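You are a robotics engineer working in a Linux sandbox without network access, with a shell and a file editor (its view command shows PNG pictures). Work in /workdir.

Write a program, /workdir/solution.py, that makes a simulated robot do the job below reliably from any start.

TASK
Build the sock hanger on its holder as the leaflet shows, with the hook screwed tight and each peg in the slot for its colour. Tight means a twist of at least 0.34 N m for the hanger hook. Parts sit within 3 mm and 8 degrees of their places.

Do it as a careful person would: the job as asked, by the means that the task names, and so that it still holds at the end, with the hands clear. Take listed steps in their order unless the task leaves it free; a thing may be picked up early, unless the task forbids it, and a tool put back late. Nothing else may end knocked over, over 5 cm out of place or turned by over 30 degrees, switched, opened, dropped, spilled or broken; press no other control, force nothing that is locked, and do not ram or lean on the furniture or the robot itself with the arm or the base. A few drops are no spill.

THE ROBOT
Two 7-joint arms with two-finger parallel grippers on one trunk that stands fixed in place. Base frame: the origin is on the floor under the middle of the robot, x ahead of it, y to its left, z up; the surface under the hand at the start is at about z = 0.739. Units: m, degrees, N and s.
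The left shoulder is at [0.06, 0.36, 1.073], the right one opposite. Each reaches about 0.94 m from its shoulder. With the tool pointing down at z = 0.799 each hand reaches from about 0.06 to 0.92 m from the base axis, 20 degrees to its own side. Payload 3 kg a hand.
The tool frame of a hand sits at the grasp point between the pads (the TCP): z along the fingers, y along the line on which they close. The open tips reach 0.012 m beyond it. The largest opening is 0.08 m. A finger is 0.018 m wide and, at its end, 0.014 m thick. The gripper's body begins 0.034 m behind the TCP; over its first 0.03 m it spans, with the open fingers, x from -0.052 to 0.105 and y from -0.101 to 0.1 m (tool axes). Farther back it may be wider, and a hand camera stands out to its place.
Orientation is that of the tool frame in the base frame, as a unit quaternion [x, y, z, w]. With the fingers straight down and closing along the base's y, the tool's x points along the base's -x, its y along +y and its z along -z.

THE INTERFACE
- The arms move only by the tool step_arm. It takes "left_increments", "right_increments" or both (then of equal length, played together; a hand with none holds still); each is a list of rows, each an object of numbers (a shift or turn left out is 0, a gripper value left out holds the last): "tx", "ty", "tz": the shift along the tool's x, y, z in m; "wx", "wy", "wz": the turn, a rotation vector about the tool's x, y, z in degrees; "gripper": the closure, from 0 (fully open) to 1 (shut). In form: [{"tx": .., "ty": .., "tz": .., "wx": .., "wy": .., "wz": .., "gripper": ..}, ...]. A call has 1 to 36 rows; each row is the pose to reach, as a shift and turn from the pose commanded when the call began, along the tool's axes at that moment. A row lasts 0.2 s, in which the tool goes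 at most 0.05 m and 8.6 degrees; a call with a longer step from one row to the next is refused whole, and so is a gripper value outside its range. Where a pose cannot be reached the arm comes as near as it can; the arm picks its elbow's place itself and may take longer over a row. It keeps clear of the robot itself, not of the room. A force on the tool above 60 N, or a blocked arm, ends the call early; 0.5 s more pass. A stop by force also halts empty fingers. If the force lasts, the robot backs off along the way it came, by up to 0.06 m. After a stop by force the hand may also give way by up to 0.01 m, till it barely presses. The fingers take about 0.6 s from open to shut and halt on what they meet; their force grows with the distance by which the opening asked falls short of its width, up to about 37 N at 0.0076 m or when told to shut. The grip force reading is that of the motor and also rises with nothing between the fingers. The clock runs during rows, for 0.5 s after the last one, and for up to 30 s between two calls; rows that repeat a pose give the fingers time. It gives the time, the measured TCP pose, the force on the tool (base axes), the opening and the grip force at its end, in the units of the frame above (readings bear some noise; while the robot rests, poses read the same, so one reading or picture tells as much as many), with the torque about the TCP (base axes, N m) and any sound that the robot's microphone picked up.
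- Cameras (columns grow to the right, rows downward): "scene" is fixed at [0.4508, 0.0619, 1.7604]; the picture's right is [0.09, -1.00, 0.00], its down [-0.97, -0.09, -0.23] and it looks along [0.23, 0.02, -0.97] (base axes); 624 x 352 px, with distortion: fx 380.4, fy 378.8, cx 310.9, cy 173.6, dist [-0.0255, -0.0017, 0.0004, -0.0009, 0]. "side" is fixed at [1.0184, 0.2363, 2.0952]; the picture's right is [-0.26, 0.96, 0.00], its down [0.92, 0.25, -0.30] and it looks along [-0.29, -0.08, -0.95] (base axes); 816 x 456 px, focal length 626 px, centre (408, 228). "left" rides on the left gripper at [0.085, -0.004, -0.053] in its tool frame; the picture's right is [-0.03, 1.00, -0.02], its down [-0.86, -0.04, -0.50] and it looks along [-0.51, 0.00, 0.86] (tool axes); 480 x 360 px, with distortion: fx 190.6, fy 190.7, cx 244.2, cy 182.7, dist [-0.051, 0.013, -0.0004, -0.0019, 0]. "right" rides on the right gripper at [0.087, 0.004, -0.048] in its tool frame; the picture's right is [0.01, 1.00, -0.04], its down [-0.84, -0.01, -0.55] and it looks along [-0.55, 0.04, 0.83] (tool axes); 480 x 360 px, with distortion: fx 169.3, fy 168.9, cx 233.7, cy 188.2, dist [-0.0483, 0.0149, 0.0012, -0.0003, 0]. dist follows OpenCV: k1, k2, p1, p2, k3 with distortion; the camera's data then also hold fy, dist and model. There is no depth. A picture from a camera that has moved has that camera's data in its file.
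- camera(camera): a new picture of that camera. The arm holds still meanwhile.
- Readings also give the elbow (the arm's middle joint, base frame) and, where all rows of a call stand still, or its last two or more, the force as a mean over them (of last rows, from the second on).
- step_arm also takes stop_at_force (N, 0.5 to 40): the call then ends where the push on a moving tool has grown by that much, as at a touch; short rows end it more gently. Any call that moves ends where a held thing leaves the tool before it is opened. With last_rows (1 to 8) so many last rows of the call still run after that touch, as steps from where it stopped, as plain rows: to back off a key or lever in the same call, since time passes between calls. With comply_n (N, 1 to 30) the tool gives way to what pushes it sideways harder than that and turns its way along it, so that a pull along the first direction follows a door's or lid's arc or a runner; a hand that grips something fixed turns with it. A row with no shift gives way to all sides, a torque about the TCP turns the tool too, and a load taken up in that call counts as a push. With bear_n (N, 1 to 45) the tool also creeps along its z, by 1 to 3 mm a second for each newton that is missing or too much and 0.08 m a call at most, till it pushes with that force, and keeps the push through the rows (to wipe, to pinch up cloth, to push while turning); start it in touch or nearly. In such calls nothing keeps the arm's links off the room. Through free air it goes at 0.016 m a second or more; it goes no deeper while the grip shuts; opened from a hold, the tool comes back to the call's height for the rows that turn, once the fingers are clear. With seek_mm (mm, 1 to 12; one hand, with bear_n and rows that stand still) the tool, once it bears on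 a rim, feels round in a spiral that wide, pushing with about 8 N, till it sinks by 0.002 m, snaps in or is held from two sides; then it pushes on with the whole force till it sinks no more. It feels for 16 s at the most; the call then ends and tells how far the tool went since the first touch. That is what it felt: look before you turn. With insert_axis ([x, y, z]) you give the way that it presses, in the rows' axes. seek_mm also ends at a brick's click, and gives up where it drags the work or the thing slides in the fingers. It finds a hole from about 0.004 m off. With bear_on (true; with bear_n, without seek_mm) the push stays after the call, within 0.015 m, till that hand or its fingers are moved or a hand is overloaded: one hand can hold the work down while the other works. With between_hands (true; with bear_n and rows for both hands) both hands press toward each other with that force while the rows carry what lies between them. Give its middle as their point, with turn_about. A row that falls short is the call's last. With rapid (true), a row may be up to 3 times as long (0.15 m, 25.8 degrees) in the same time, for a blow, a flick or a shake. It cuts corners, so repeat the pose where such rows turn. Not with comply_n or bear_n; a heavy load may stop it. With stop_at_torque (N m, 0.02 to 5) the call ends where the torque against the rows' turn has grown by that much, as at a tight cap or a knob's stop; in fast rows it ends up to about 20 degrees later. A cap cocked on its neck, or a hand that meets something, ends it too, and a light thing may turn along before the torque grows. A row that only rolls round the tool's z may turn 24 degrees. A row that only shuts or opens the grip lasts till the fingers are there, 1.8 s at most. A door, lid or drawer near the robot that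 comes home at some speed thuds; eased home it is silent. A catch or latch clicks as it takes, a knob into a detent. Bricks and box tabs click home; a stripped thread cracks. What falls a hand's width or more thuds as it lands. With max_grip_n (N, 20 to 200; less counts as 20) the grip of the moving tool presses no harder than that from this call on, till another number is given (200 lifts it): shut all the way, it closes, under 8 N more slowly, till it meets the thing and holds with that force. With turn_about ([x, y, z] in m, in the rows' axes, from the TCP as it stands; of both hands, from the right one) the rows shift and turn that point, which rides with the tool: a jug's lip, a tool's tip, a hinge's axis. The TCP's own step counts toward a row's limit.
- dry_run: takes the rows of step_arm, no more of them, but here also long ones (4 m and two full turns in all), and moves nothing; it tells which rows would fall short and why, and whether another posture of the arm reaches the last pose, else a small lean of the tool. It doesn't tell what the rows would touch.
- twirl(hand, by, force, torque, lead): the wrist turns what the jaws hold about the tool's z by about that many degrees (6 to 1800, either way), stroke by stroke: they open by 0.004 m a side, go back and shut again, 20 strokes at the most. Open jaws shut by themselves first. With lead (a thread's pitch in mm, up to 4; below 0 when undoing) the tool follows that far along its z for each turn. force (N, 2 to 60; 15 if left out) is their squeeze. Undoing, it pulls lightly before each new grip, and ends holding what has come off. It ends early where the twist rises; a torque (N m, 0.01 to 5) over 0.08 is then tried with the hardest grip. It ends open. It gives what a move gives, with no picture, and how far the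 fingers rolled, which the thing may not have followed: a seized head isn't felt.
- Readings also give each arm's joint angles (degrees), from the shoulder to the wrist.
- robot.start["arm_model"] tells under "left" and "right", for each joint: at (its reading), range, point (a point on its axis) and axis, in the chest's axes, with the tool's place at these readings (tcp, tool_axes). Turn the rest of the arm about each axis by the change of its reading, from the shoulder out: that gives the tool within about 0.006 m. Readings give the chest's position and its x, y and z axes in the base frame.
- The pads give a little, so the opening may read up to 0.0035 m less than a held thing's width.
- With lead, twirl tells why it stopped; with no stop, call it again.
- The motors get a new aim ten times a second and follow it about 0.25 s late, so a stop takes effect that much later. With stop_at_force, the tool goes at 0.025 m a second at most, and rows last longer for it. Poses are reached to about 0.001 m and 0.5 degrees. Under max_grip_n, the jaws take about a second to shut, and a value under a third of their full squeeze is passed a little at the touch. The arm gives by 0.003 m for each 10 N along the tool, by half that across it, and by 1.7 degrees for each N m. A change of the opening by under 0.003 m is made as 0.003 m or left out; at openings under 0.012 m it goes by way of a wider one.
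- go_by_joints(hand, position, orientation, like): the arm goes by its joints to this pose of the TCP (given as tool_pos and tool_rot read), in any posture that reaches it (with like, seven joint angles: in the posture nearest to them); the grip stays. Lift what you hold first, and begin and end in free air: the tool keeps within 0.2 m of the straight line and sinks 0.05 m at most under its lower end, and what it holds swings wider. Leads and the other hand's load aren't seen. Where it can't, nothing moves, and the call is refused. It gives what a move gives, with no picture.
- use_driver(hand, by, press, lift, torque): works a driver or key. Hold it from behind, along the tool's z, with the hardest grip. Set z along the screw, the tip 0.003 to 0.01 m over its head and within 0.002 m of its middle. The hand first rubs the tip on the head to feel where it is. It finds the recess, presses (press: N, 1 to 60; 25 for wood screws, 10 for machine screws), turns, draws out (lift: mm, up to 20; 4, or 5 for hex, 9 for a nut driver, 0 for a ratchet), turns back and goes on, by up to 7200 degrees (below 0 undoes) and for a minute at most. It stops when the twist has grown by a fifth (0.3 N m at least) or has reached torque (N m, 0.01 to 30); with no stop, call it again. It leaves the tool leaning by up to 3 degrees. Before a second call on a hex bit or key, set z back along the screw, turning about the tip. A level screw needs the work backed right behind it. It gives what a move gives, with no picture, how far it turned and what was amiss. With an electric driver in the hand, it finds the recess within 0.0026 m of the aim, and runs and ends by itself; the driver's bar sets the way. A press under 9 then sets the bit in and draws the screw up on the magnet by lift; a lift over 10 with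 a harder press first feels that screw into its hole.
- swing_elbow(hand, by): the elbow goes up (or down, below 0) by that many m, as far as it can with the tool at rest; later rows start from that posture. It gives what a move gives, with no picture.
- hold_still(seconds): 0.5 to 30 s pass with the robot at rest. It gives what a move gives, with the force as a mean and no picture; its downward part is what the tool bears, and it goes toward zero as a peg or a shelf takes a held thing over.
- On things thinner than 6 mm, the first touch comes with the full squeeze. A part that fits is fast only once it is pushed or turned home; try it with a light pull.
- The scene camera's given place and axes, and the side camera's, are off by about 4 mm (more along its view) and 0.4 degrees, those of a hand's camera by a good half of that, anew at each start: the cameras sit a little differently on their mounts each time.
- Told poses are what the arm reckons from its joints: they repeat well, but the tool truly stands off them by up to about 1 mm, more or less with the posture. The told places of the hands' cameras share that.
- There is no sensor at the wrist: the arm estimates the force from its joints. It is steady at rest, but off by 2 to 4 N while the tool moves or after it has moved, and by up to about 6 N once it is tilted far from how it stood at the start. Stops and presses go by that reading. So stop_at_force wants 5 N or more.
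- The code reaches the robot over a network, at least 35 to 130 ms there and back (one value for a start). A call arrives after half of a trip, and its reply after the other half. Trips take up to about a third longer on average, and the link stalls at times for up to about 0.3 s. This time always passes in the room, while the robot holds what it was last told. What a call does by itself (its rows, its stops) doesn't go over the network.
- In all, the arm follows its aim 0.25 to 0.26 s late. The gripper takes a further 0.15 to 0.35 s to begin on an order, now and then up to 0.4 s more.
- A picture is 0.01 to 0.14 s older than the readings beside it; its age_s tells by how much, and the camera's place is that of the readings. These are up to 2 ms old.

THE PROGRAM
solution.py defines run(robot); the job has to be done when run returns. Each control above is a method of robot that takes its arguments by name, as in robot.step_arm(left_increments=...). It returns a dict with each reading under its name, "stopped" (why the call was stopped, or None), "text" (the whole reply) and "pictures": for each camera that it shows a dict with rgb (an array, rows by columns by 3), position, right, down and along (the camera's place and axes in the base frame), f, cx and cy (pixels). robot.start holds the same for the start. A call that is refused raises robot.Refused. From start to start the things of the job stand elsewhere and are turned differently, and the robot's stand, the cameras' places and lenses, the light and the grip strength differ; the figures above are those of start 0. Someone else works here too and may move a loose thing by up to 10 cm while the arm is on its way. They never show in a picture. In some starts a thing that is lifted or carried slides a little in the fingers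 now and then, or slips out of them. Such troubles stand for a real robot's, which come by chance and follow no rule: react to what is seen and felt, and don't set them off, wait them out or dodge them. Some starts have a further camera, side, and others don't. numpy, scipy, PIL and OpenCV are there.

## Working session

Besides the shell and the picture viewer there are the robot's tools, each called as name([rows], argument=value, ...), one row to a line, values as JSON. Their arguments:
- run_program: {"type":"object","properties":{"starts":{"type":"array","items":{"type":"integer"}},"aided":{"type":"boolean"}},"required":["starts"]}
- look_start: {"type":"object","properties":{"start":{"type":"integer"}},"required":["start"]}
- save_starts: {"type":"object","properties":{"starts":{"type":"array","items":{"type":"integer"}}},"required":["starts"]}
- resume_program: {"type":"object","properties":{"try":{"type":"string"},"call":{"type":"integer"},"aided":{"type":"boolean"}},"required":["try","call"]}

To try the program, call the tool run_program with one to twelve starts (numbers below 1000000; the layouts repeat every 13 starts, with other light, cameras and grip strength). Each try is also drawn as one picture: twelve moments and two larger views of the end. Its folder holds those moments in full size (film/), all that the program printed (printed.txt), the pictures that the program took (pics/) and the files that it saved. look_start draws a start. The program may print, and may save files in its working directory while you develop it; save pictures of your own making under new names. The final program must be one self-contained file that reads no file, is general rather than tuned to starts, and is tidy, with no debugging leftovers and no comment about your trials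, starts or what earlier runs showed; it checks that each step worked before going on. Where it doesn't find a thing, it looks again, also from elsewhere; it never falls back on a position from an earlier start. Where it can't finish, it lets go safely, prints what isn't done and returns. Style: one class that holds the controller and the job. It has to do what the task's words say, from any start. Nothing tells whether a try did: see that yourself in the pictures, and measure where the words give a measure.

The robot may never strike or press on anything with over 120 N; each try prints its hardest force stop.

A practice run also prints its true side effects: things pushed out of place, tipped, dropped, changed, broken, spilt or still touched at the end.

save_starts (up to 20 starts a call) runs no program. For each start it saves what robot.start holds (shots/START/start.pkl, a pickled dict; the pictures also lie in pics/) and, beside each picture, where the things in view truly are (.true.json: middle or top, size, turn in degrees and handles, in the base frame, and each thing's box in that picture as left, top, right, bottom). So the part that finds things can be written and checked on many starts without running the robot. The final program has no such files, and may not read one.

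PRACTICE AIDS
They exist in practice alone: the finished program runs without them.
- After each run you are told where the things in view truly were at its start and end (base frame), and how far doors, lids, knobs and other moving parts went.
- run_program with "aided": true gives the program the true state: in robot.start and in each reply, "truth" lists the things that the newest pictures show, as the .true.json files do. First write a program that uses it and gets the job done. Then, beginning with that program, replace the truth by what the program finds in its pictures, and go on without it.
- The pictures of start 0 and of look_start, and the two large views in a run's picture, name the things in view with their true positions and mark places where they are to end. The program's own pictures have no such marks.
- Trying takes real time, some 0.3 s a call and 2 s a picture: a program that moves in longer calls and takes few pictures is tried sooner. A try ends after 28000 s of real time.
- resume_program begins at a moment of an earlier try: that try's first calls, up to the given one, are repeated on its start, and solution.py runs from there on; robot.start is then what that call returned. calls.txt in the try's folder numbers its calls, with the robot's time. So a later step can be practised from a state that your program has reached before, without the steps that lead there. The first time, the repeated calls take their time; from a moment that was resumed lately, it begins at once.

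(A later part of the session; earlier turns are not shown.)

run_program(starts=[0,1,2,3], aided=true)

```text
start 0: the program ran to its end; ended at 449 s after 235 calls; force stops 0; side effects: none; picture: runs/011_start0/film.png
truly, at the start (base frame, m): hanger hub middle [0.749, 0.234, 0.765], turned -135.0 degrees; hanger arm middle [0.534, 0.34, 0.75], turned -63.0 degrees; hanger arm middle [0.687, 0.351, 0.75], turned -71.0 degrees; hanger arm middle [0.811, 0.422, 0.75], turned -56.0 degrees; hanger arm middle [0.625, 0.178, 0.75], turned 76.0 degrees; hanger peg middle [0.604, -0.134, 0.786], turned 95.0 degrees; hanger peg middle [0.652, -0.173, 0.786], turned 95.0 degrees; hanger peg middle [0.814, -0.14, 0.786], turned 97.0 degrees; hanger peg middle [0.645, -0.087, 0.786], turned -86.0 degrees; hanger peg middle [0.853, -0.091, 0.786], turned 97.0 degrees; hanger peg middle [0.6, -0.091, 0.786], turned 95.0 degrees; hanger peg middle [0.803, -0.054, 0.786], turned 97.0 degrees; hanger peg middle [0.859, -0.134, 0.786], turned 97.0 degrees; hanger peg middle [0.649, -0.13, 0.786], turned 95.0 degrees; hanger peg middle [0.848, -0.049, 0.786], turned -79.0 degrees; hanger peg middle [0.608, -0.177, 0.786], turned 92.0 degrees
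truly, at the end (base frame, m): hanger hub middle [0.704, 0.1, 0.815], turned -132.0 degrees; hanger arm middle [0.648, 0.042, 0.817], turned -134.0 degrees; hanger arm middle [0.644, 0.154, 0.817], turned 138.0 degrees; hanger arm middle [0.767, 0.049, 0.817], turned -38.0 degrees; hanger arm middle [0.756, 0.162, 0.817], turned 51.0 degrees; hanger peg middle [0.604, -0.134, 0.786], turned 95.0 degrees; hanger peg middle [0.652, -0.173, 0.786], turned 95.0 degrees; hanger peg middle [0.814, -0.14, 0.786], turned 97.0 degrees; hanger peg middle [0.645, -0.087, 0.786], turned -86.0 degrees; hanger peg middle [0.853, -0.091, 0.786], turned 97.0 degrees; hanger peg middle [0.6, -0.091, 0.786], turned 95.0 degrees; hanger peg middle [0.803, -0.054, 0.786], turned 97.0 degrees; hanger peg middle [0.859, -0.134, 0.786], turned 97.0 degrees; hanger peg middle [0.649, -0.13, 0.786], turned 95.0 degrees; hanger peg middle [0.848, -0.049, 0.786], turned -79.0 degrees; hanger peg middle [0.608, -0.177, 0.786], turned 92.0 degrees
Traceback (most recent call last):
  File "solution.py", line 1709, in run
    try: b.build()
         ~~~~~~~^^
  File "solution.py", line 1662, in g
    try: r = f(self, *a, **k)
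             ~^^^^^^^^^^^^^^^
  File "solution.py", line 1627, in build
    self.do_step(seats)
    ~~~~~~~~~~~~^^^^^^^
  File "solution.py", line 1662, in g
    try: r = f(self, *a, **k)
             ~^^^^^^^^^^^^^^^
  File "solution.py", line 1620, in do_step
    raise RuntimeError(f"no {seats[0].colour} {seats[0].kind} could be brought to its seat")
RuntimeError: no teal hook could be brought to its seat

start 1: the program ran to its end; ended at 294 s after 147 calls; force stops 0; side effects: none; picture: runs/011_start1/film.png
truly, at the start (base frame, m): hanger hub middle [0.57, 0.006, 0.759], turned -115.0 degrees; hanger arm middle [0.604, 0.226, 0.744], turned 10.0 degrees; hanger arm middle [0.73, 0.341, 0.744], turned -104.0 degrees; hanger arm middle [0.593, 0.365, 0.744], turned 54.0 degrees; hanger arm middle [0.758, 0.108, 0.744], turned -86.0 degrees; hanger peg middle [0.629, -0.137, 0.781], turned 108.0 degrees; hanger peg middle [0.702, -0.208, 0.781], turned 108.0 degrees; hanger peg middle [0.784, -0.134, 0.781], turned 104.0 degrees; hanger peg middle [0.657, -0.223, 0.781], turned 108.0 degrees; hanger peg middle [0.806, -0.221, 0.781], turned 104.0 degrees; hanger peg middle [0.643, -0.18, 0.781], turned 108.0 degrees; hanger peg middle [0.84, -0.166, 0.781], turned 104.0 degrees; hanger peg middle [0.795, -0.178, 0.781], turned 104.0 degrees; hanger peg middle [0.688, -0.165, 0.781], turned 108.0 degrees; hanger peg middle [0.83, -0.123, 0.781], turned 104.0 degrees; hanger peg middle [0.674, -0.123, 0.781], turned 108.0 degrees
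truly, at the end (base frame, m): hanger hub middle [0.712, 0.039, 0.812], turned 139.0 degrees; hanger arm middle [0.769, 0.1, 0.814], turned 47.0 degrees; hanger arm middle [0.683, 0.068, 0.79], turned -101.0 degrees; hanger arm middle [0.776, -0.016, 0.814], turned -41.0 degrees; hanger arm middle [0.656, -0.024, 0.814], turned -132.0 degrees; hanger peg middle [0.629, -0.137, 0.781], turned 108.0 degrees; hanger peg middle [0.702, -0.208, 0.781], turned 108.0 degrees; hanger peg middle [0.784, -0.134, 0.781], turned 104.0 degrees; hanger peg middle [0.657, -0.223, 0.781], turned 108.0 degrees; hanger peg middle [0.806, -0.221, 0.781], turned 104.0 degrees; hanger peg middle [0.643, -0.18, 0.781], turned 108.0 degrees; hanger peg middle [0.84, -0.166, 0.781], turned 104.0 degrees; hanger peg middle [0.795, -0.178, 0.781], turned 104.0 degrees; hanger peg middle [0.688, -0.165, 0.781], turned 108.0 degrees; hanger peg middle [0.83, -0.123, 0.781], turned 104.0 degrees; hanger peg middle [0.674, -0.123, 0.781], turned 108.0 degrees
Traceback (most recent call last):
  File "solution.py", line 1709, in run
    try: b.build()
         ~~~~~~~^^
  File "solution.py", line 1662, in g
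    try: r = f(self, *a, **k)
             ~^^^^^^^^^^^^^^^
  File "solution.py", line 1627, in build
    self.do_step(seats)
    ~~~~~~~~~~~~^^^^^^^
  File "solution.py", line 1662, in g
    try: r = f(self, *a, **k)
             ~^^^^^^^^^^^^^^^
  File "solution.py", line 1620, in do_step
    raise RuntimeError(f"no {seats[0].colour} {seats[0].kind} could be brought to its seat")
RuntimeError: no white arm could be brought to its seat

start 2: the program ran to its end; ended at 101 s after 53 calls; force stops 0; side effects: none; picture: runs/011_start2/film.png
truly, at the start (base frame, m): hanger hub middle [0.923, 0.543, 0.763], turned 104.0 degrees; hanger arm middle [0.65, 0.357, 0.748], turned 82.0 degrees; hanger arm middle [0.772, 0.506, 0.748], turned -87.0 degrees; hanger arm middle [0.576, 0.253, 0.748], turned -40.0 degrees; hanger arm middle [0.702, 0.337, 0.748], turned 81.0 degrees; hanger peg middle [0.588, -0.095, 0.784], turned 95.0 degrees; hanger peg middle [0.637, -0.135, 0.784], turned 95.0 degrees; hanger peg middle [0.751, -0.102, 0.784], turned 57.0 degrees; hanger peg middle [0.634, -0.091, 0.784], turned 95.0 degrees; hanger peg middle [0.813, -0.09, 0.784], turned 57.0 degrees; hanger peg middle [0.592, -0.138, 0.784], turned 93.0 degrees; hanger peg middle [0.789, -0.126, 0.784], turned -123.0 degrees; hanger peg middle [0.765, -0.163, 0.784], turned 57.0 degrees; hanger peg middle [0.641, -0.178, 0.784], turned 95.0 degrees; hanger peg middle [0.727, -0.138, 0.784], turned 57.0 degrees; hanger peg middle [0.596, -0.182, 0.784], turned 95.0 degrees
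truly, at the end (base frame, m): hanger hub middle [0.923, 0.543, 0.763], turned 104.0 degrees; hanger arm middle [0.65, 0.357, 0.748], turned 82.0 degrees; hanger arm middle [0.772, 0.506, 0.748], turned -87.0 degrees; hanger arm middle [0.576, 0.253, 0.748], turned -40.0 degrees; hanger arm middle [0.702, 0.337, 0.748], turned 81.0 degrees; hanger peg middle [0.588, -0.095, 0.784], turned 95.0 degrees; hanger peg middle [0.637, -0.135, 0.784], turned 95.0 degrees; hanger peg middle [0.751, -0.102, 0.784], turned 57.0 degrees; hanger peg middle [0.634, -0.091, 0.784], turned 95.0 degrees; hanger peg middle [0.813, -0.09, 0.784], turned 57.0 degrees; hanger peg middle [0.592, -0.138, 0.784], turned 93.0 degrees; hanger peg middle [0.789, -0.126, 0.784], turned -123.0 degrees; hanger peg middle [0.765, -0.163, 0.784], turned 57.0 degrees; hanger peg middle [0.641, -0.178, 0.784], turned 95.0 degrees; hanger peg middle [0.727, -0.138, 0.784], turned 57.0 degrees; hanger peg middle [0.596, -0.182, 0.784], turned 95.0 degrees
Traceback (most recent call last):
  File "solution.py", line 1709, in run
    try: b.build()
         ~~~~~~~^^
  File "solution.py", line 1662, in g
    try: r = f(self, *a, **k)
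             ~^^^^^^^^^^^^^^^
  File "solution.py", line 1623, in build
    self.survey()
    ~~~~~~~~~~~^^
  File "solution.py", line 1662, in g
    try: r = f(self, *a, **k)
             ~^^^^^^^^^^^^^^^
  File "solution.py", line 1275, in survey
    raise RuntimeError("the holder, the racks or the leaflet can't be found")
RuntimeError: the holder, the racks or the leaflet can't be found

start 3: the program ran to its end; ended at 96 s after 52 calls; force stops 0; side effects: none; picture: runs/011_start3/film.png
truly, at the start (base frame, m): hanger hub middle [0.835, 0.515, 0.758], turned -158.0 degrees; hanger arm middle [0.884, 0.251, 0.742], turned -165.0 degrees; hanger arm middle [0.635, 0.142, 0.742], turned 175.0 degrees; hanger arm middle [0.669, 0.292, 0.742], turned 12.0 degrees; hanger arm middle [0.784, 0.345, 0.742], turned -76.0 degrees; hanger peg middle [0.603, -0.166, 0.78], turned 74.0 degrees; hanger peg middle [0.624, -0.265, 0.78], turned 74.0 degrees; hanger peg middle [0.804, -0.192, 0.78], turned 59.0 degrees; hanger peg middle [0.636, -0.222, 0.78], turned 74.0 degrees; hanger peg middle [0.781, -0.23, 0.78], turned -119.0 degrees; hanger peg middle [0.591, -0.209, 0.78], turned 74.0 degrees; hanger peg middle [0.828, -0.153, 0.78], turned 59.0 degrees; hanger peg middle [0.821, -0.255, 0.78], turned 59.0 degrees; hanger peg middle [0.648, -0.178, 0.78], turned 74.0 degrees; hanger peg middle [0.868, -0.178, 0.78], turned 59.0 degrees; hanger peg middle [0.578, -0.252, 0.78], turned 74.0 degrees
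truly, at the end (base frame, m): hanger hub middle [0.835, 0.515, 0.758], turned -158.0 degrees; hanger arm middle [0.884, 0.251, 0.742], turned -165.0 degrees; hanger arm middle [0.635, 0.142, 0.742], turned 175.0 degrees; hanger arm middle [0.669, 0.292, 0.742], turned 12.0 degrees; hanger arm middle [0.784, 0.345, 0.742], turned -76.0 degrees; hanger peg middle [0.603, -0.166, 0.78], turned 74.0 degrees; hanger peg middle [0.624, -0.265, 0.78], turned 74.0 degrees; hanger peg middle [0.804, -0.192, 0.78], turned 59.0 degrees; hanger peg middle [0.636, -0.222, 0.78], turned 74.0 degrees; hanger peg middle [0.781, -0.23, 0.78], turned -119.0 degrees; hanger peg middle [0.591, -0.209, 0.78], turned 74.0 degrees; hanger peg middle [0.828, -0.153, 0.78], turned 59.0 degrees; hanger peg middle [0.821, -0.255, 0.78], turned 59.0 degrees; hanger peg middle [0.648, -0.178, 0.78], turned 74.0 degrees; hanger peg middle [0.868, -0.178, 0.78], turned 59.0 degrees; hanger peg middle [0.578, -0.252, 0.78], turned 74.0 degrees
Traceback (most recent call last):
  File "solution.py", line 1709, in run
    try: b.build()
         ~~~~~~~^^
  File "solution.py", line 1662, in g
    try: r = f(self, *a, **k)
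             ~^^^^^^^^^^^^^^^
  File "solution.py", line 1623, in build
    self.survey()
    ~~~~~~~~~~~^^
  File "solution.py", line 1662, in g
    try: r = f(self, *a, **k)
             ~^^^^^^^^^^^^^^^
  File "solution.py", line 1275, in survey
    raise RuntimeError("the holder, the racks or the leaflet can't be found")
RuntimeError: the holder, the racks or the leaflet can't be found
```

```bash
cd /workdir; for d in runs/011_*; do echo == $d; grep "^ *carry_out\|False\|search\|Error\|feel_in\|limit" $d/log.txt | sed 's/  */ /g' | cut -c1-150 | sed 's/end([^)]*)//' | head -40; done
```

```text
== runs/011_start0
 carry_out move[2.7 left hub/teal(748.4 233.6 738.4|y134.9 t0.0) grip(0.0 0.0 27.0|y-0.0 t165.0)  final=hub]
 carry_out move[4.7 left arm/white(624.4 177.3 738.4|y76.3 t0.0) grip(54.1 0.0 21.2|y180.0 t180.0)  final=arm 1]
 carry_out move[1.0 left arm/white(811.0 421.4 738.4|y-55.8 t0.0) grip(-19.7 0.0 26.1|y180.0 t180.0)  final=arm 4]
 carry_out move[0.9 left arm/white(686.0 349.9 738.4|y-71.1 t0.0) grip(-19.7 0.0 21.2|y-0.0 t180.0)  final=arm 2]
 feel_in left
 carry_out move[0.0 left arm/white(533.5 339.8 738.4|y-63.0 t0.0) grip(-19.7 0.0 21.2|y180.0 t180.0)  final=arm 3]
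 carry_out move[13.4 left hook/teal(734.6 487.5 763.5|y130.2 t93.9) grip(16.9 0.0 58.1|y180.0 t105.0)  final=station]
 carry_out move[0.2 left hook/teal(610.0 310.0 738.4|y60.0 t0.0) grip(0.0 0.0 71.1|y-0.0 t180.0)  final=hook]
 =sits False 
 search hook/teal(704.2 100.8 829.5|y-143.7 t0.1)
 raise RuntimeError(f"no {seats[0].colour} {seats[0].kind} could be brought to its seat")
RuntimeError: no teal hook could be brought to its seat
== runs/011_start1
 carry_out move[0.0 left hub/teal(570.4 5.9 733.3|y155.2 t0.0) grip(0.0 0.0 28.2|y-0.0 t180.0)  final=hub]
 carry_out move[6.6 left arm/white(758.6 107.7 733.3|y-85.7 t0.0) grip(-5.1 0.0 22.1|y180.0 t180.0)  final=arm 3]
 carry_out move[2.2 left arm/white(611.1 227.1 733.3|y11.9 t0.0) grip(25.6 0.0 22.1|y-0.0 t180.0)  final=arm 1]
 carry_out move[1.9 left arm/white(592.5 365.0 733.3|y54.1 t0.0) grip(-35.9 0.0 22.1|y180.0 t180.0)  final=arm 4]
 carry_out move[0.2 left arm/white(734.0 352.8 732.2|y75.0 t3.0) grip(-20.5 0.0 22.1|y-0.0 t180.0)  final=arm 2]
 feel_in left
 feel_in left
 =insert False 
 search arm/white(671.4 85.5 812.4|y134.8 t7.5)
 =search None cpu26.6
 raise RuntimeError(f"no {seats[0].colour} {seats[0].kind} could be brought to its seat")
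RuntimeError: no white arm could be brought to its seat
== runs/011_start2
 =travel False 
 raise RuntimeError("the holder, the racks or the leaflet can't be found")
RuntimeError: the holder, the racks or the leaflet can't be found
== runs/011_start3
 =travel False 
 raise RuntimeError("the holder, the racks or the leaflet can't be found")
RuntimeError: the holder, the racks or the leaflet can't be found
```

```bash
cd /workdir && wc -l src/*.py dev/*.py && cat src/p1_geom.py src/p2_shapes.py
```

```text
   137 src/p1_geom.py
   242 src/p2_shapes.py
   180 src/p3_vision.py
   352 src/p4_find.py
   218 src/p5_plan.py
   506 src/p6_job.py
    43 dev/base.py
    63 dev/bundle.py
    19 dev/c1.py
    27 dev/cam.py
    81 dev/debug.py
    25 dev/e1.py
     9 dev/e2.py
    34 dev/e3.py
    17 dev/e4.py
     7 dev/ed.py
    39 dev/lib.py
    37 dev/m1.py
    20 dev/m2.py
    17 dev/m3.py
    12 dev/m4.py
    14 dev/mont.py
    16 dev/ortho.py
     5 dev/setsize.py
     7 dev/sv.py
    25 dev/t1.py
     9 dev/t2.py
    17 dev/t3.py
     3 dev/tr.py
    28 dev/x.py
  2209 total
"""Builds the sock hanger on its holder: hub, four arms, hook and twelve pegs.

Poses are 4 x 4 matrices in the base frame, lengths are metres and angles degrees.
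Every part has a small solid model. Its pose comes from fitting the model's edges to
pictures of the hand cameras; grips are chosen by reach and clearance.
"""
from functools import lru_cache
from itertools import permutations, product
from types import SimpleNamespace as Record

import cv2
import numpy as np
from scipy import ndimage
from scipy.optimize import linear_sum_assignment
from scipy.spatial.transform import Rotation

HANDS = ("left", "right")
SIDES = {"left": 1, "right": -1}
X, Y, Z = np.eye(3)
MM = 0.001
FULL_OPENING = 0.08
PIXEL_OFFSET = 0.5
TABLE_HEIGHT = 0.739
AREA = np.array([[0.40, -0.70], [1.20, 0.76]])

SHOULDER = np.array([0.06, 0.36, 1.073])
UPPER_ARM, FOREARM, WRIST_OFFSET, WRIST_BACK = 0.3266, 0.3928, 0.088, 0.207
ROLL_MIDDLE, ROLL_RANGE = -45.0, 164.0

# Boxes round the gripper's body, its camera and the wrist, in mm in the tool frame.
HAND_FRONT = [((-19, -101, -50), (19, 101, -34)), ((-52, -28, -80), (-19, 28, -35)),
              ((62, -24, -80), (108, 24, -33))]
HAND_BACK = [((-26, -102, -75), (26, 102, -55)), ((-32, -104, -106), (32, 104, -75)),
             ((30, -24, -110), (108, 24, -80)), ((-52, -52, -250), (52, 52, -106))]
MARGIN_COSTS = {1: np.inf, 3: 6.0, 6: 2.0, 12: 0.7}
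REGRIP_COST = 6.0

SOCKET_PLAY = 2.0
THREAD_LEAD = 1.7 * MM
TIGHT_TWIST = 0.5
CAMERA_IN_TOOL = np.array([0.085, 0.0, -0.05])
PARKED = np.array([0.55, 0.66, 1.06])
OVERVIEW = (("right", 0.62, -0.25), ("right", 0.60, 0.0), ("left", 0.62, 0.42), ("left", 0.62, 0.2), ("left", 0.60, 0.0))

# Sizes of the kit in mm; one common scale factor is measured at every start.
SIZE = Record(
    socket=41.63, socket_hole=27.79, socket_top=62.5, socket_depth=15.0,
    strip_width=28.37, strip_top=6.8,
    post_in=139.0, post_out=154.17, post_width=28.33, post_top=67.1,
    hub=51.63, hub_bottom=11.5, hub_top=29.45, spigot=26.8, stud=10.8, stud_top=53.0,
    hub_corner=4.34, hub_hole=10.1, hub_hole_at=17.12,
    arm_length=140.94, arm_width=21.07, arm_bottom=13.4, arm_top=22.55, foot=11.5,
    tenon=9.64, tenon_at=-64.73,
    slot_length=16.67, slot_width=10.81, slot_first=-22.82, slot_pitch=32.37,
    rack_length=148.7, rack_width=91.7, rack_top=78.5, rack_board=7.0,
    rack_pitch=43.75, rack_row=45.8,
    head=18.75, head_height=10.6, neck=19.0, neck_thickness=9.9,
    peg_length=73.0, peg_width=15.5, peg_tip=6.5, peg_thickness=8.3,
    flange=50.8, flange_top=4.4, boss=28.9, boss_top=21.5,
    wire=7.2, ring=18.75, ring_at=54.5, ring_from=-33.7, stem_top=29.4,
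    sheet_width=405.0, sheet_height=330.0, sheet_lean=30.0,
)
MIDDLE = {"hub": (0, 0, 19), "arm": (0, 0, 16), "hook": (0, 0, 16), "peg": (0, 0, -18)}
SYMMETRY = {"hub": 4, "arm": 1, "hook": 1, "peg": 2, "holder": 4, "rack": 2}
GRIP_WIDTH = {"hub": SIZE.hub, "arm": SIZE.arm_width, "hook": SIZE.wire, "peg": SIZE.head}
OPENING = {"hub": 0.068, "arm": 0.036, "hook": 0.026, "peg": 0.027}
PLAN_VIEW = MM * np.array([0, -150, 62])
PEG_TINTS = {"red": (0.7, -0.3, -0.4), "yellow": (0.4, 0.25, -0.65), "blue": (-0.4, 0.03, 0.37)}


# ---------------------------------------------------------------------------- geometry

def unit(v):
    v = np.asarray(v, float)
    return v / np.maximum(np.linalg.norm(v, axis=-1, keepdims=True), 1e-12)


def shift(v):
    pose = np.eye(4)
    pose[:3, 3] = v
    return pose


def turn(axis, degrees=1.0):
    pose = np.eye(4)
    pose[:3, :3] = cv2.Rodrigues(np.radians(np.asarray(axis, float) * degrees))[0]
    return pose


def inverse(pose):
    result = np.eye(4)
    result[:3, :3] = pose[:3, :3].T
    result[:3, 3] = -pose[:3, 3] @ pose[:3, :3]
    return result


def apply(pose, points):
    return np.asarray(points, float) @ pose[:3, :3].T + pose[:3, 3]


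def rotation_of(pose):
    """The rotation vector of a pose, in degrees."""
    return Rotation.from_matrix(pose[:3, :3]).as_rotvec(degrees=True)


def gap(a, b):
    """The distance and the angle between two poses."""
    cosine = (np.sum(a[:3, :3] * b[:3, :3]) - 1) / 2
    return np.linalg.norm(a[:3, 3] - b[:3, 3]), np.degrees(np.arccos(np.clip(cosine, -1, 1)))


def blend(a, b, share):
    step = inverse(a) @ b
    return a @ shift(share * step[:3, 3]) @ turn(rotation_of(step), share)


def angle_between(a, b):
    return np.degrees(np.arccos(np.clip(unit(a) @ unit(b), -1, 1)))


def heading(v):
    return np.degrees(np.arctan2(v[1], v[0]))


def wrapped(degrees, period=360.0):
    return (degrees + period / 2) % period - period / 2


def levelled(pose):
    return shift(pose[:3, 3]) @ turn(Z, heading(pose[:3, 0]))


def pointing_down(position, yaw=0.0, pitch=0.0):
    """A tool pose; at yaw 0 its camera is on the robot's side, pitch points it ahead."""
    return shift(position) @ turn(Z, yaw) @ turn(Y, 180 - pitch)


# ------------------------------------------------------------------------- part models
# An edge sample is a row of: point, tangent, the normals of its two faces, the radius
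# it is rounded with, and the widths of its two faces. Outlines of round bodies have no
# normals, and their radius is signed for the side.

def straight_edge(start, end, normals, widths, radius=0.0, trim=2.0, spacing=3.0):
    start, end = np.array(start, float), np.array(end, float)
    length = np.linalg.norm(end - start)
    along = (end - start) / length
    trim = min(trim, 0.35 * length)
    steps = np.linspace(trim, length - trim, max(2, int(round(length) / spacing)))
    inset = radius * (normals[0] + normals[1])
    return [np.r_[start + s * along - inset, along, normals[0], normals[1], radius, widths]
            for s in steps]


def box_edges(low, high, bevel=0.0, corner=0.0, spacing=3.0):
    bounds, axes, rows = np.array([low, high], float), np.eye(3), []
    extent = bounds[1] - bounds[0]
    for k, side_a, side_b in product(range(3), (0, 1), (0, 1)):
        a, b = (k + 1) % 3, (k + 2) % 3
        start = bounds[0, k] * axes[k] + bounds[side_a, a] * axes[a] + bounds[side_b, b] * axes[b]
        normals = (2 * side_a - 1) * axes[a], (2 * side_b - 1) * axes[b]
        rows += straight_edge(start, start + extent[k] * axes[k], normals, extent[[b, a]],
                              corner if k == 2 else bevel, 2.0 + round(corner) / 2, spacing)
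    return rows


def hole_edges(centre, length, width, depth, facing=1):
    rows = []
    for (across, along, a, b), side in product(((X, Y, length, width), (Y, X, width, length)), (-1, 1)):
        middle = np.array(centre, float) + side * across * a / 2
        rows += straight_edge(middle - along * b / 2, middle + along * b / 2,
                              (facing * Z, -side * across), (20, depth), spacing=2.0)
    return rows


def round_outline(start, end, radius, trim=1.5):
    return [row for side in (-1, 1)
            for row in straight_edge(start, end, (0 * Z, 0 * Z), (0, 0), side * radius, trim, 2.0)]


def cylinder_edges(diameter, bottom, top, bevel=0.8):
    rows = round_outline(bottom * Z, top * Z, diameter / 2)
    for angle in np.linspace(0, 2 * np.pi, 48 if diameter > 25 else 24, endpoint=False):
        out = np.array([np.cos(angle), np.sin(angle), 0])
        for height, face in ((bottom, -Z), (top, Z)):
            point = out * diameter / 2 + height * Z - bevel * (out + face)
            rows.append(np.r_[point, np.cross(Z, out), face, out, bevel, diameter, top - bottom])
    return rows


def block(length, width, bottom, top, x=0.0, y=0.0):
    return (x - length / 2, y - width / 2, bottom), (x + length / 2, y + width / 2, top)


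def holder_model(s):
    post_at, post = (s.post_in + s.post_out) / 2, s.post_out - s.post_in
    boxes = [block(s.socket, s.socket, s.strip_top, s.socket_top),
             block(2 * s.post_out, s.strip_width, 0, s.strip_top),
             block(s.strip_width, 2 * s.post_out, 0, s.strip_top)]
    for side in (-1, 1):
        boxes += [block(post, s.post_width, 0, s.post_top, x=side * post_at),
                  block(s.post_width, post, 0, s.post_top, y=side * post_at)]
    edges = hole_edges(s.socket_top * Z, s.socket_hole, s.socket_hole, s.socket_depth)
    for number, box in enumerate(boxes):
        edges += [row for row in box_edges(*box, 0.5, 0.5, 8.0 if number in (1, 2) else 4.0)
                  if row[2] > box[0][2] + 1]
    return edges, boxes, [], []


def hub_model(s):
    boxes = [block(s.hub, s.hub, s.hub_bottom, s.hub_top), block(s.spigot, s.spigot, 0, s.hub_bottom)]
    edges = box_edges(*boxes[0], 0.5, s.hub_corner) + box_edges(*boxes[1], 0.5, 1.0)
    for out in (X, Y, -X, -Y):
        edges += hole_edges(out * s.hub_hole_at + s.hub_top * Z, s.hub_hole, s.hub_hole, 13)
    edges += round_outline(s.hub_top * Z, s.stud_top * Z, s.stud / 2)
    return edges, boxes, [(s.stud / 2, s.hub_top, s.stud_top)], []


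def arm_model(s):
    half, thickness = s.arm_length / 2, s.arm_top - s.arm_bottom
    foot = block(s.foot, s.arm_width, 0, s.arm_bottom + 2, x=half - s.foot / 2)
    tenon = block(s.tenon, s.tenon, 0, s.arm_bottom + 2, x=s.tenon_at)
    edges = box_edges(*block(s.arm_length, s.arm_width, s.arm_bottom, s.arm_top), 0.5, 3.0, 4.0)
    edges += [row for row in box_edges(*foot, 0.5, 2.0) + box_edges(*tenon, 0.3, 0.3, 2.0)
              if row[2] < s.arm_bottom]
    rail = (s.arm_width - s.slot_width) / 2
    boxes = [foot, tenon] + [block(s.arm_length, rail, s.arm_bottom, s.arm_top,
                                   y=side * (s.arm_width - rail) / 2) for side in (-1, 1)]
    ends = [-half]
    for x in s.slot_first + s.slot_pitch * np.arange(3):
        ends += [x - s.slot_length / 2, x + s.slot_length / 2]
        edges += hole_edges((x, 0, s.arm_top), s.slot_length, s.slot_width, thickness)
        edges += hole_edges((x, 0, s.arm_bottom), s.slot_length, s.slot_width, thickness, -1)
    for a, b in np.reshape(ends + [half], (-1, 2)):
        boxes.append(block(b - a, s.arm_width, s.arm_bottom, s.arm_top, x=(a + b) / 2))
    return edges, boxes, [], []


def rack_model(s):
    board = block(s.rack_length, s.rack_width, s.rack_top - s.rack_board, s.rack_top)
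    edges = [row for row in box_edges(*board, 0.5, 3.0, 4.0) if row[2] > s.rack_top - 1]
    base = block(s.rack_length + 8, s.rack_width + 8, 0, 5)
    return edges, [base, block(s.rack_length, s.rack_width, 0, s.rack_top)], [], []


def peg_model(s):
    """The origin is under the head; the flat body hangs below, wide along x."""
    edges = cylinder_edges(s.head, 0, s.head_height)
    for a, b in product((-0.5, 0.5), repeat=2):
        normals, corner = (2 * a * X, 2 * b * Y), np.array([a * s.peg_width, b * s.neck_thickness, 0])
        edges += straight_edge(corner, corner - s.neck * Z, normals, (0, 0))
        edges += straight_edge((a * s.peg_width, b * s.peg_thickness, -s.neck),
                               (a * s.peg_tip, b * s.peg_thickness, -s.peg_length), normals, (0, 0))
    edges += [row for row in box_edges(*block(s.peg_tip, s.peg_thickness, -s.peg_length, 0)) if row[2] < 1 - s.peg_length]
    boxes = [block(s.peg_width, s.neck_thickness, -s.neck - 6, 0),
             block((s.peg_width + s.peg_tip) / 2, s.peg_thickness, -0.7 * s.peg_length, 0),
             block(s.peg_tip, s.peg_thickness, -s.peg_length, 0)]
    return edges, boxes, [(s.head / 2, 0, s.head_height)], []


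def hook_model(s):
    """The origin is under the flange; the ring lies in the x-z plane and is closed at +x."""
    angles = np.radians(np.linspace(s.ring_from, 204, 11))
    wire = [s.boss_top * Z, s.stem_top * Z]
    wire += [s.ring_at * Z + s.ring * (np.cos(a) * X + np.sin(a) * Z) for a in angles]
    edges = cylinder_edges(s.flange, 0, s.flange_top, 1.2) + cylinder_edges(s.boss, 1, s.boss_top, 1.2)
    for start, end in zip(wire, wire[1:]):
        edges += round_outline(start, end, s.wire / 2, trim=1.0)
    cylinders = [(s.flange / 2, 0, s.flange_top), (s.boss / 2, 0, s.boss_top)]
    beads = [np.r_[start + t * (end - start), s.wire / 2]
             for start, end in zip(wire, wire[1:]) for t in (0.0, 0.5)] + [np.r_[wire[-1], s.wire / 2]]
    return edges, [], cylinders, beads


def leaflet_model(s):
    """The origin is the middle of the sheet's lower edge; z runs up the sheet and x goes into it."""
    edges = straight_edge(-Y * s.sheet_width / 2, Y * s.sheet_width / 2, (-X, -Z), (0, 0), spacing=8.0)
    return edges, [block(2, 1.25 * s.sheet_width, z, z + 10, x=1) for z in np.arange(0, s.sheet_height, 10)], [], []


@lru_cache(maxsize=None)
def model(kind):
    """Edge samples and solids (boxes, cylinders round z, beads) of a kind of part, unscaled."""
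    edges, boxes, cylinders, beads = {
        "holder": holder_model, "hub": hub_model, "arm": arm_model, "rack": rack_model,
        "peg": peg_model, "hook": hook_model, "leaflet": leaflet_model}[kind](SIZE)
    edges, boxes = np.reshape(edges, (-1, 15)), MM * np.reshape(boxes, (-1, 2, 3))
    cylinders, beads = MM * np.reshape(cylinders, (-1, 3)), MM * np.reshape(beads, (-1, 4))
    circle = np.array([turn(Z, angle)[:3, 0] for angle in range(0, 360, 20)])
    ball = unit([p for p in product((-1, 0, 1), repeat=3) if any(p)])
    pieces = [np.array(list(product(*box.T))) for box in boxes]
    pieces += [np.vstack([radius * circle + z * Z for z in ends]) for radius, *ends in cylinders]
    pieces += [np.vstack([bead[:3] + bead[3] * ball for bead in beads[i:i + 3]])
               for i in range(0, len(beads) - 1, 2)]
    corners = np.vstack(pieces)
    return Record(points=MM * edges[:, :3], tangents=edges[:, 3:6], normals_a=edges[:, 6:9],
                  normals_b=edges[:, 9:12], radii=MM * edges[:, 12], widths=MM * edges[:, 13:],
                  boxes=boxes, cylinders=cylinders, beads=beads, corners=corners,
                  piece_ends=np.cumsum([len(piece) for piece in pieces])[:-1],
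                  middle=MM * np.array(MIDDLE.get(kind, (0, 0, 60))),
                  reach=np.linalg.norm(corners, axis=1).max())


@lru_cache(maxsize=None)
def rests(kind):
    """The poses, unscaled, in which a part can lie on the plane z = 0 with its middle over the origin."""
    shape, poses = model(kind), []
    for azimuth in {"hub": (0,), "arm": (90, 270), "hook": range(0, 360, 30), "peg": (0, 90)}[kind]:
        plane = np.array([turn(Z, azimuth)[:3, 0], Z])
        profile = (shape.corners - shape.middle) @ plane.T
        hull = cv2.convexHull(np.float32(profile / MM).round(2))[:, 0] * MM
        for a, b in zip(hull, np.roll(hull, -1, 0)):
            along = unit(b - a)
            foot = a - (a @ along) * along
            up = -unit(foot) @ plane
            stable = a @ along < -2 * MM and b @ along > 2 * MM and foot[0] > -0.1 * MM
            if stable and all(angle_between(up, pose[2, :3]) > 5 for pose in poses):
                axis = unit(np.cross(up, Z)) if abs(up[2]) < 0.9999 else X
                poses.append(shift(np.linalg.norm(foot) * Z) @ turn(axis, angle_between(up, Z))
                             @ shift(-shape.middle))
    return poses


def new_part(kind, pose, colour=None, rack=None):
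    return Record(kind=kind, pose=pose, colour=colour, rack=rack)


def is_upright(part):
    return angle_between(part.pose[:3, 2], Z) < 2.5


def scaled(pose, scale):
    return shift(pose[:3, 3] * (scale - 1)) @ pose


def middle_of(part, scale):
    return apply(part.pose, scale * model(part.kind).middle)


def distance_to(kind, pose, scale, points):
    """Signed distances of points from a part's solids."""
    shape, local = model(kind), apply(inverse(pose), points)[:, None] / scale
    beyond = np.abs(local - shape.boxes.mean(1)) - np.diff(shape.boxes, axis=1)[:, 0] / 2
    radius, bottom, top = shape.cylinders.T
    beside = np.stack([np.linalg.norm(local[..., :2], axis=-1) - radius,
                       np.maximum(bottom - local[..., 2], local[..., 2] - top)], -1)
    found = [np.linalg.norm(np.maximum(d, 0), axis=-1) + np.minimum(d.max(-1), 0) for d in (beyond, beside)]
    found.append(np.linalg.norm(local - shape.beads[:, :3], axis=-1) - shape.beads[:, 3])
    return scale * np.hstack(found).min(1)


def hidden_by(boxes, cylinders, eye, points):
    """Which of the sight lines from the eye to the points run through one of the solids."""
    rays = points - eye
    rays = np.where(np.abs(rays) < 1e-9, 1e-9, rays)
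    cuts = (boxes[None] - eye) / rays[:, None, None]
    enter, leave = cuts.min(2).max(-1), cuts.max(2).min(-1)
    hidden = ((enter < leave) & (enter < 1) & (leave > 0)).any(1)
    for radius, bottom, top in cylinders:
        cuts = np.sort((np.array([bottom, top]) - eye[2]) / rays[:, 2:], 1).clip(0, 1)
        nearest = (-rays[:, :2] @ eye[:2] / (rays[:, :2] ** 2).sum(1)).clip(cuts[:, 0], cuts[:, 1])
        inside = np.linalg.norm(eye[:2] + nearest[:, None] * rays[:, :2], axis=1) < radius
        hidden |= inside & (cuts[:, 0] < cuts[:, 1])
    return hidden


def finger_boxes(opening):
    """The two fingers in the tool frame."""
    boxes = []
    for side in (-1, 1):
        for half, inner, outer, back, front in ((9, 0, 14, -8, 11), (9.5, 3, 19, -20, -8), (11, 4, 26, -36, -20)):
            ys = sorted((side * (opening / MM / 2 + inner), side * (opening / MM / 2 + outer)))
            boxes.append([(-half, ys[0], back), (half, ys[1], front)])
    return MM * np.array(boxes)


def grown(boxes, margin):
    return boxes + margin * np.array([[-1], [1]])
```

```bash
cd /workdir && cat src/p3_vision.py
```

```text
# ---------------------------------------------------------------------------- pictures

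def make_view(picture, hand=None, tool=None, opening=0.0, mount=None, balance=1.0):
    """A picture with its camera; mount holds the correction that all views of a camera share."""
    u, _, vt = np.linalg.svd(np.array([picture["right"], picture["down"], picture["along"]]).T)
    told = shift(picture["position"])
    told[:3, :3] = u @ vt
    rgb = np.asarray(picture["rgb"])
    return Record(rgb=rgb, told=told, hand=hand, tool=tool, opening=opening, balance=balance,
                  mount=np.eye(4) if mount is None else mount,
                  focal=np.array([picture["f"], picture.get("fy", picture["f"])]),
                  centre=np.array([picture["cx"], picture["cy"]]) - PIXEL_OFFSET,
                  distortion=np.array(picture.get("dist", np.zeros(5)), float))


def camera_of(view):
    return view.told @ view.mount


def project(view, points):
    """Pixels of points, and whether they fall within the picture."""
    local = apply(inverse(camera_of(view)), points)
    depth = np.maximum(local[..., 2], 1e-4)
    x, y = (local[..., 0] / depth).clip(-9, 9), (local[..., 1] / depth).clip(-9, 9)
    k1, k2, p1, p2, k3 = view.distortion
    r2 = np.minimum(x * x + y * y, 5.0)
    gain = 1 + r2 * (k1 + r2 * (k2 + r2 * k3))
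    pixels = np.stack([x * gain + 2 * p1 * x * y + p2 * (r2 + 2 * x * x),
                       y * gain + 2 * p2 * x * y + p1 * (r2 + 2 * y * y)], -1) * view.focal + view.centre
    limit = np.array(view.rgb.shape[1::-1]) - 4
    return pixels, (r2 < 4.0) & (pixels > 3).all(-1) & (pixels < limit).all(-1)


def rays_of(view, pixels):
    normal = (np.reshape(pixels, (-1, 1, 2)) - view.centre) / view.focal
    normal = cv2.undistortPoints(normal, np.eye(3), view.distortion).reshape(-1, 2)
    return unit(np.c_[normal, np.ones(len(normal))] @ camera_of(view)[:3, :3].T)


def on_level(view, pixels, height):
    """Where the pixels' sight lines meet a level plane."""
    eye, rays = camera_of(view)[:3, 3], rays_of(view, pixels)
    return eye + rays * ((height - eye[2]) / np.minimum(rays[:, 2:], -1e-3))


def sample(image, pixels):
    pixels = np.asarray(pixels, np.float32)
    grid = pixels.reshape(-1, pixels.shape[-2], 2)
    values = cv2.remap(image, grid, None, cv2.INTER_LINEAR, borderMode=cv2.BORDER_REPLICATE)
    return values.reshape(pixels.shape[:-1] + image.shape[2:])


def in_sight(view, points, parts, scale):
    """Which points the picture shows, hidden neither by the fingers nor by the parts."""
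    eye = camera_of(view)[:3, 3]
    seen = project(view, points)[1]
    if view.tool is not None:
        into = inverse(view.tool)
        body = [[(-0.03, -0.11, -0.1), (0.018, 0.11, -0.032)]]
        boxes = np.vstack([grown(finger_boxes(view.opening), 2 * MM), body])
        seen &= ~hidden_by(boxes, (), apply(into, eye), apply(into, points))
    for part in parts:
        shape, into = model(part.kind), inverse(part.pose)
        origin, local = apply(into, eye) / scale, apply(into, points) / scale
        rays = local - origin
        nearest = (-rays @ origin / (rays ** 2).sum(1)).clip(0, 1)
        near = seen & (np.linalg.norm(origin + nearest[:, None] * rays, axis=1) < shape.reach)
        if near.any():
            seen[near] = ~hidden_by(grown(shape.boxes, -MM), shape.cylinders + MM * np.array([-1, 1, -1]),
                                    origin, local[near])
    return seen


def outline(part, view, scale, others=()):
    """The part's edges that a view should show: points, tangents and their sample numbers."""
    shape = model(part.kind)
    eye = apply(inverse(part.pose), camera_of(view)[:3, 3]) / scale
    toward = eye - shape.points
    span = np.linalg.norm(toward, axis=1)
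    sideways = unit(np.cross(shape.tangents, toward))
    across = np.cross(sideways, shape.tangents)
    facing = np.c_[(shape.normals_a * across).sum(1), (shape.normals_b * across).sum(1)]
    outward = shape.normals_a + shape.normals_b
    is_round, is_crease = ~outward.any(1), (facing > 0).all(1)
    sideways[(sideways * outward).sum(1) < 0] *= -1
    points = shape.points + shape.radii[:, None] * np.where(is_crease[:, None], unit(outward), sideways)
    face_pixels = (facing * shape.widths).min(1) * view.focal[0] / span
    keep = np.where(is_crease, (face_pixels > 3.0) & (shape.radii < 1.5 * MM), is_round | (facing > 0).any(1))
    keep &= np.abs((shape.tangents * toward).sum(1)) < 0.97 * span
    numbers = np.flatnonzero(keep)
    points = apply(part.pose, scale * points[numbers])
    seen = in_sight(view, points, [part] + [p for p in others if p is not part], scale)
    return points[seen], shape.tangents[numbers[seen]] @ part.pose[:3, :3].T, numbers[seen]


def find_edges(view, points, tangents, reach):
    """Searches across each model edge for the picture's edge.

    Gives the offsets in pixels, the edges' strengths and how a point's offset changes as it moves.
    """
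    pixels = project(view, points)[0]
    slopes = np.stack([project(view, points + 1e-4 * axis)[0] - pixels for axis in (X, Y, Z)], -1) / 1e-4
    along = unit(np.einsum("nij,nj->ni", slopes, tangents))
    across = along[:, ::-1] * (1, -1)
    steps = np.arange(-reach - 1.5, reach + 1.6, 0.5)
    line = pixels[:, None] + steps[:, None] * across[:, None]
    image, blur = view.rgb.astype(np.float32), max(1.0, reach / 3)
    profile = np.mean([sample(image, line + side * along[:, None]) for side in (-1.5, -0.5, 0.5, 1.5)], 0)
    change = np.linalg.norm(ndimage.gaussian_filter1d(profile, blur, axis=1, order=1, mode="nearest"), axis=-1)
    change = (change * 24 / np.sqrt(profile.mean((1, 2)) + 44)[:, None])[:, 2:-2]
    before, here, after = change[:, :-2], change[:, 1:-1], change[:, 2:]
    steps = steps[3:-3]
    merit = here * ((here >= before) & (here > after)) * np.exp(-(steps / reach) ** 2)
    best = np.arange(len(points)), merit.argmax(1)
    bend = np.minimum(before[best] - 2 * here[best] + after[best], -1e-6)
    offsets = steps[best[1]] + (0.25 * (before[best] - after[best]) / bend).clip(-0.5, 0.5)
    return offsets, here[best] * (merit[best] > 0), np.einsum("ni,nij->nj", across, slopes)


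def edge_weights(offsets, strengths, tolerance):
    return ((strengths - 2) / 8).clip(0, 1) / (1 + (offsets / tolerance) ** 2) ** 2


def fit(body, views, scale, freedom, reaches=(4, 3, 2, 2), others=(), frame=None, calibrate=False):
    """Moves parts, as one rigid body, so that their edges match the pictures.

    freedom holds the expected errors along (mm) and about (degrees) the axes of frame. With
    calibrate, the scale and the camera's mount are fitted too. Gives the share of the edges
    that were found in place, their number, and the scale.
    """
    frame = shift(middle_of(body[0], scale)) if frame is None else frame
    mounts = list({id(view.mount): view.mount for view in views}.values())
    sigmas = [MM * np.array(freedom[:3]), np.radians(freedom[3:]), [0.03]]
    sigmas += [[3 * MM] * 3 + [0.005] * 3] * len(mounts) + [[0.25 * MM] * 3 + [0.0005] * 3] * len(views)
    stiffness = 1 / np.maximum(np.concatenate(sigmas if calibrate else sigmas[:2]), 1e-7) ** 2
    total = np.zeros(len(stiffness))
    for number, mount in enumerate(mounts if calibrate else ()):
        total[7 + 6 * number:][:6] = np.r_[mount[:3, 3], np.radians(rotation_of(mount))]
    found = expected = 0
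    for reach in reaches:
        normal, right, found, expected = np.diag(stiffness), -stiffness * total, 0, 0
        for (number, view), part in product(enumerate(views), body):
            points, tangents, _ = outline(part, view, scale, [*body, *others])
            if len(points) < 4:
                continue
            offsets, strengths, slopes = find_edges(view, points, tangents, reach)
            rows = np.zeros((len(points), len(total)))
            rows[:, :6] = motion_slopes(frame, points, slopes)
            if calibrate:
                shared = 7 + 6 * [mount is view.mount for mount in mounts].index(True)
                own = 7 + 6 * (len(mounts) + number)
                rows[:, 6] = (slopes * (points - part.pose[:3, 3])).sum(1)
                rows[:, shared:shared + 6] = rows[:, own:own + 6] = -motion_slopes(camera_of(view), points, slopes)
                offsets = offsets - rows[:, own:own + 6] @ total[own:own + 6]
            weights = edge_weights(offsets, strengths, reach / 2.5) * 2
            normal += rows.T @ (rows * weights[:, None])
            right += rows.T @ (weights * offsets)
            found += np.sum((np.abs(offsets) < 0.9) & (strengths > 3))
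            expected += len(points)
        step = np.linalg.solve(normal, right)
        total += step
        motion = frame @ small_motion(step[:6]) @ inverse(frame)
        frame = frame @ shift(step[:3])
        for part in body:
            part.pose = motion @ part.pose
        if calibrate:
            scale *= 1 + step[6]
            for number, mount in enumerate(mounts):
                mount[:] = mount @ small_motion(step[7 + 6 * number:][:6])
    return Record(share=found / max(expected, 1), count=found, scale=scale)


def small_motion(step):
    return shift(step[:3]) @ turn(np.degrees(step[3:]))


def motion_slopes(frame, points, slopes):
    return np.c_[slopes @ frame[:3, :3], np.cross(points - frame[:3, 3], slopes) @ frame[:3, :3]]
```

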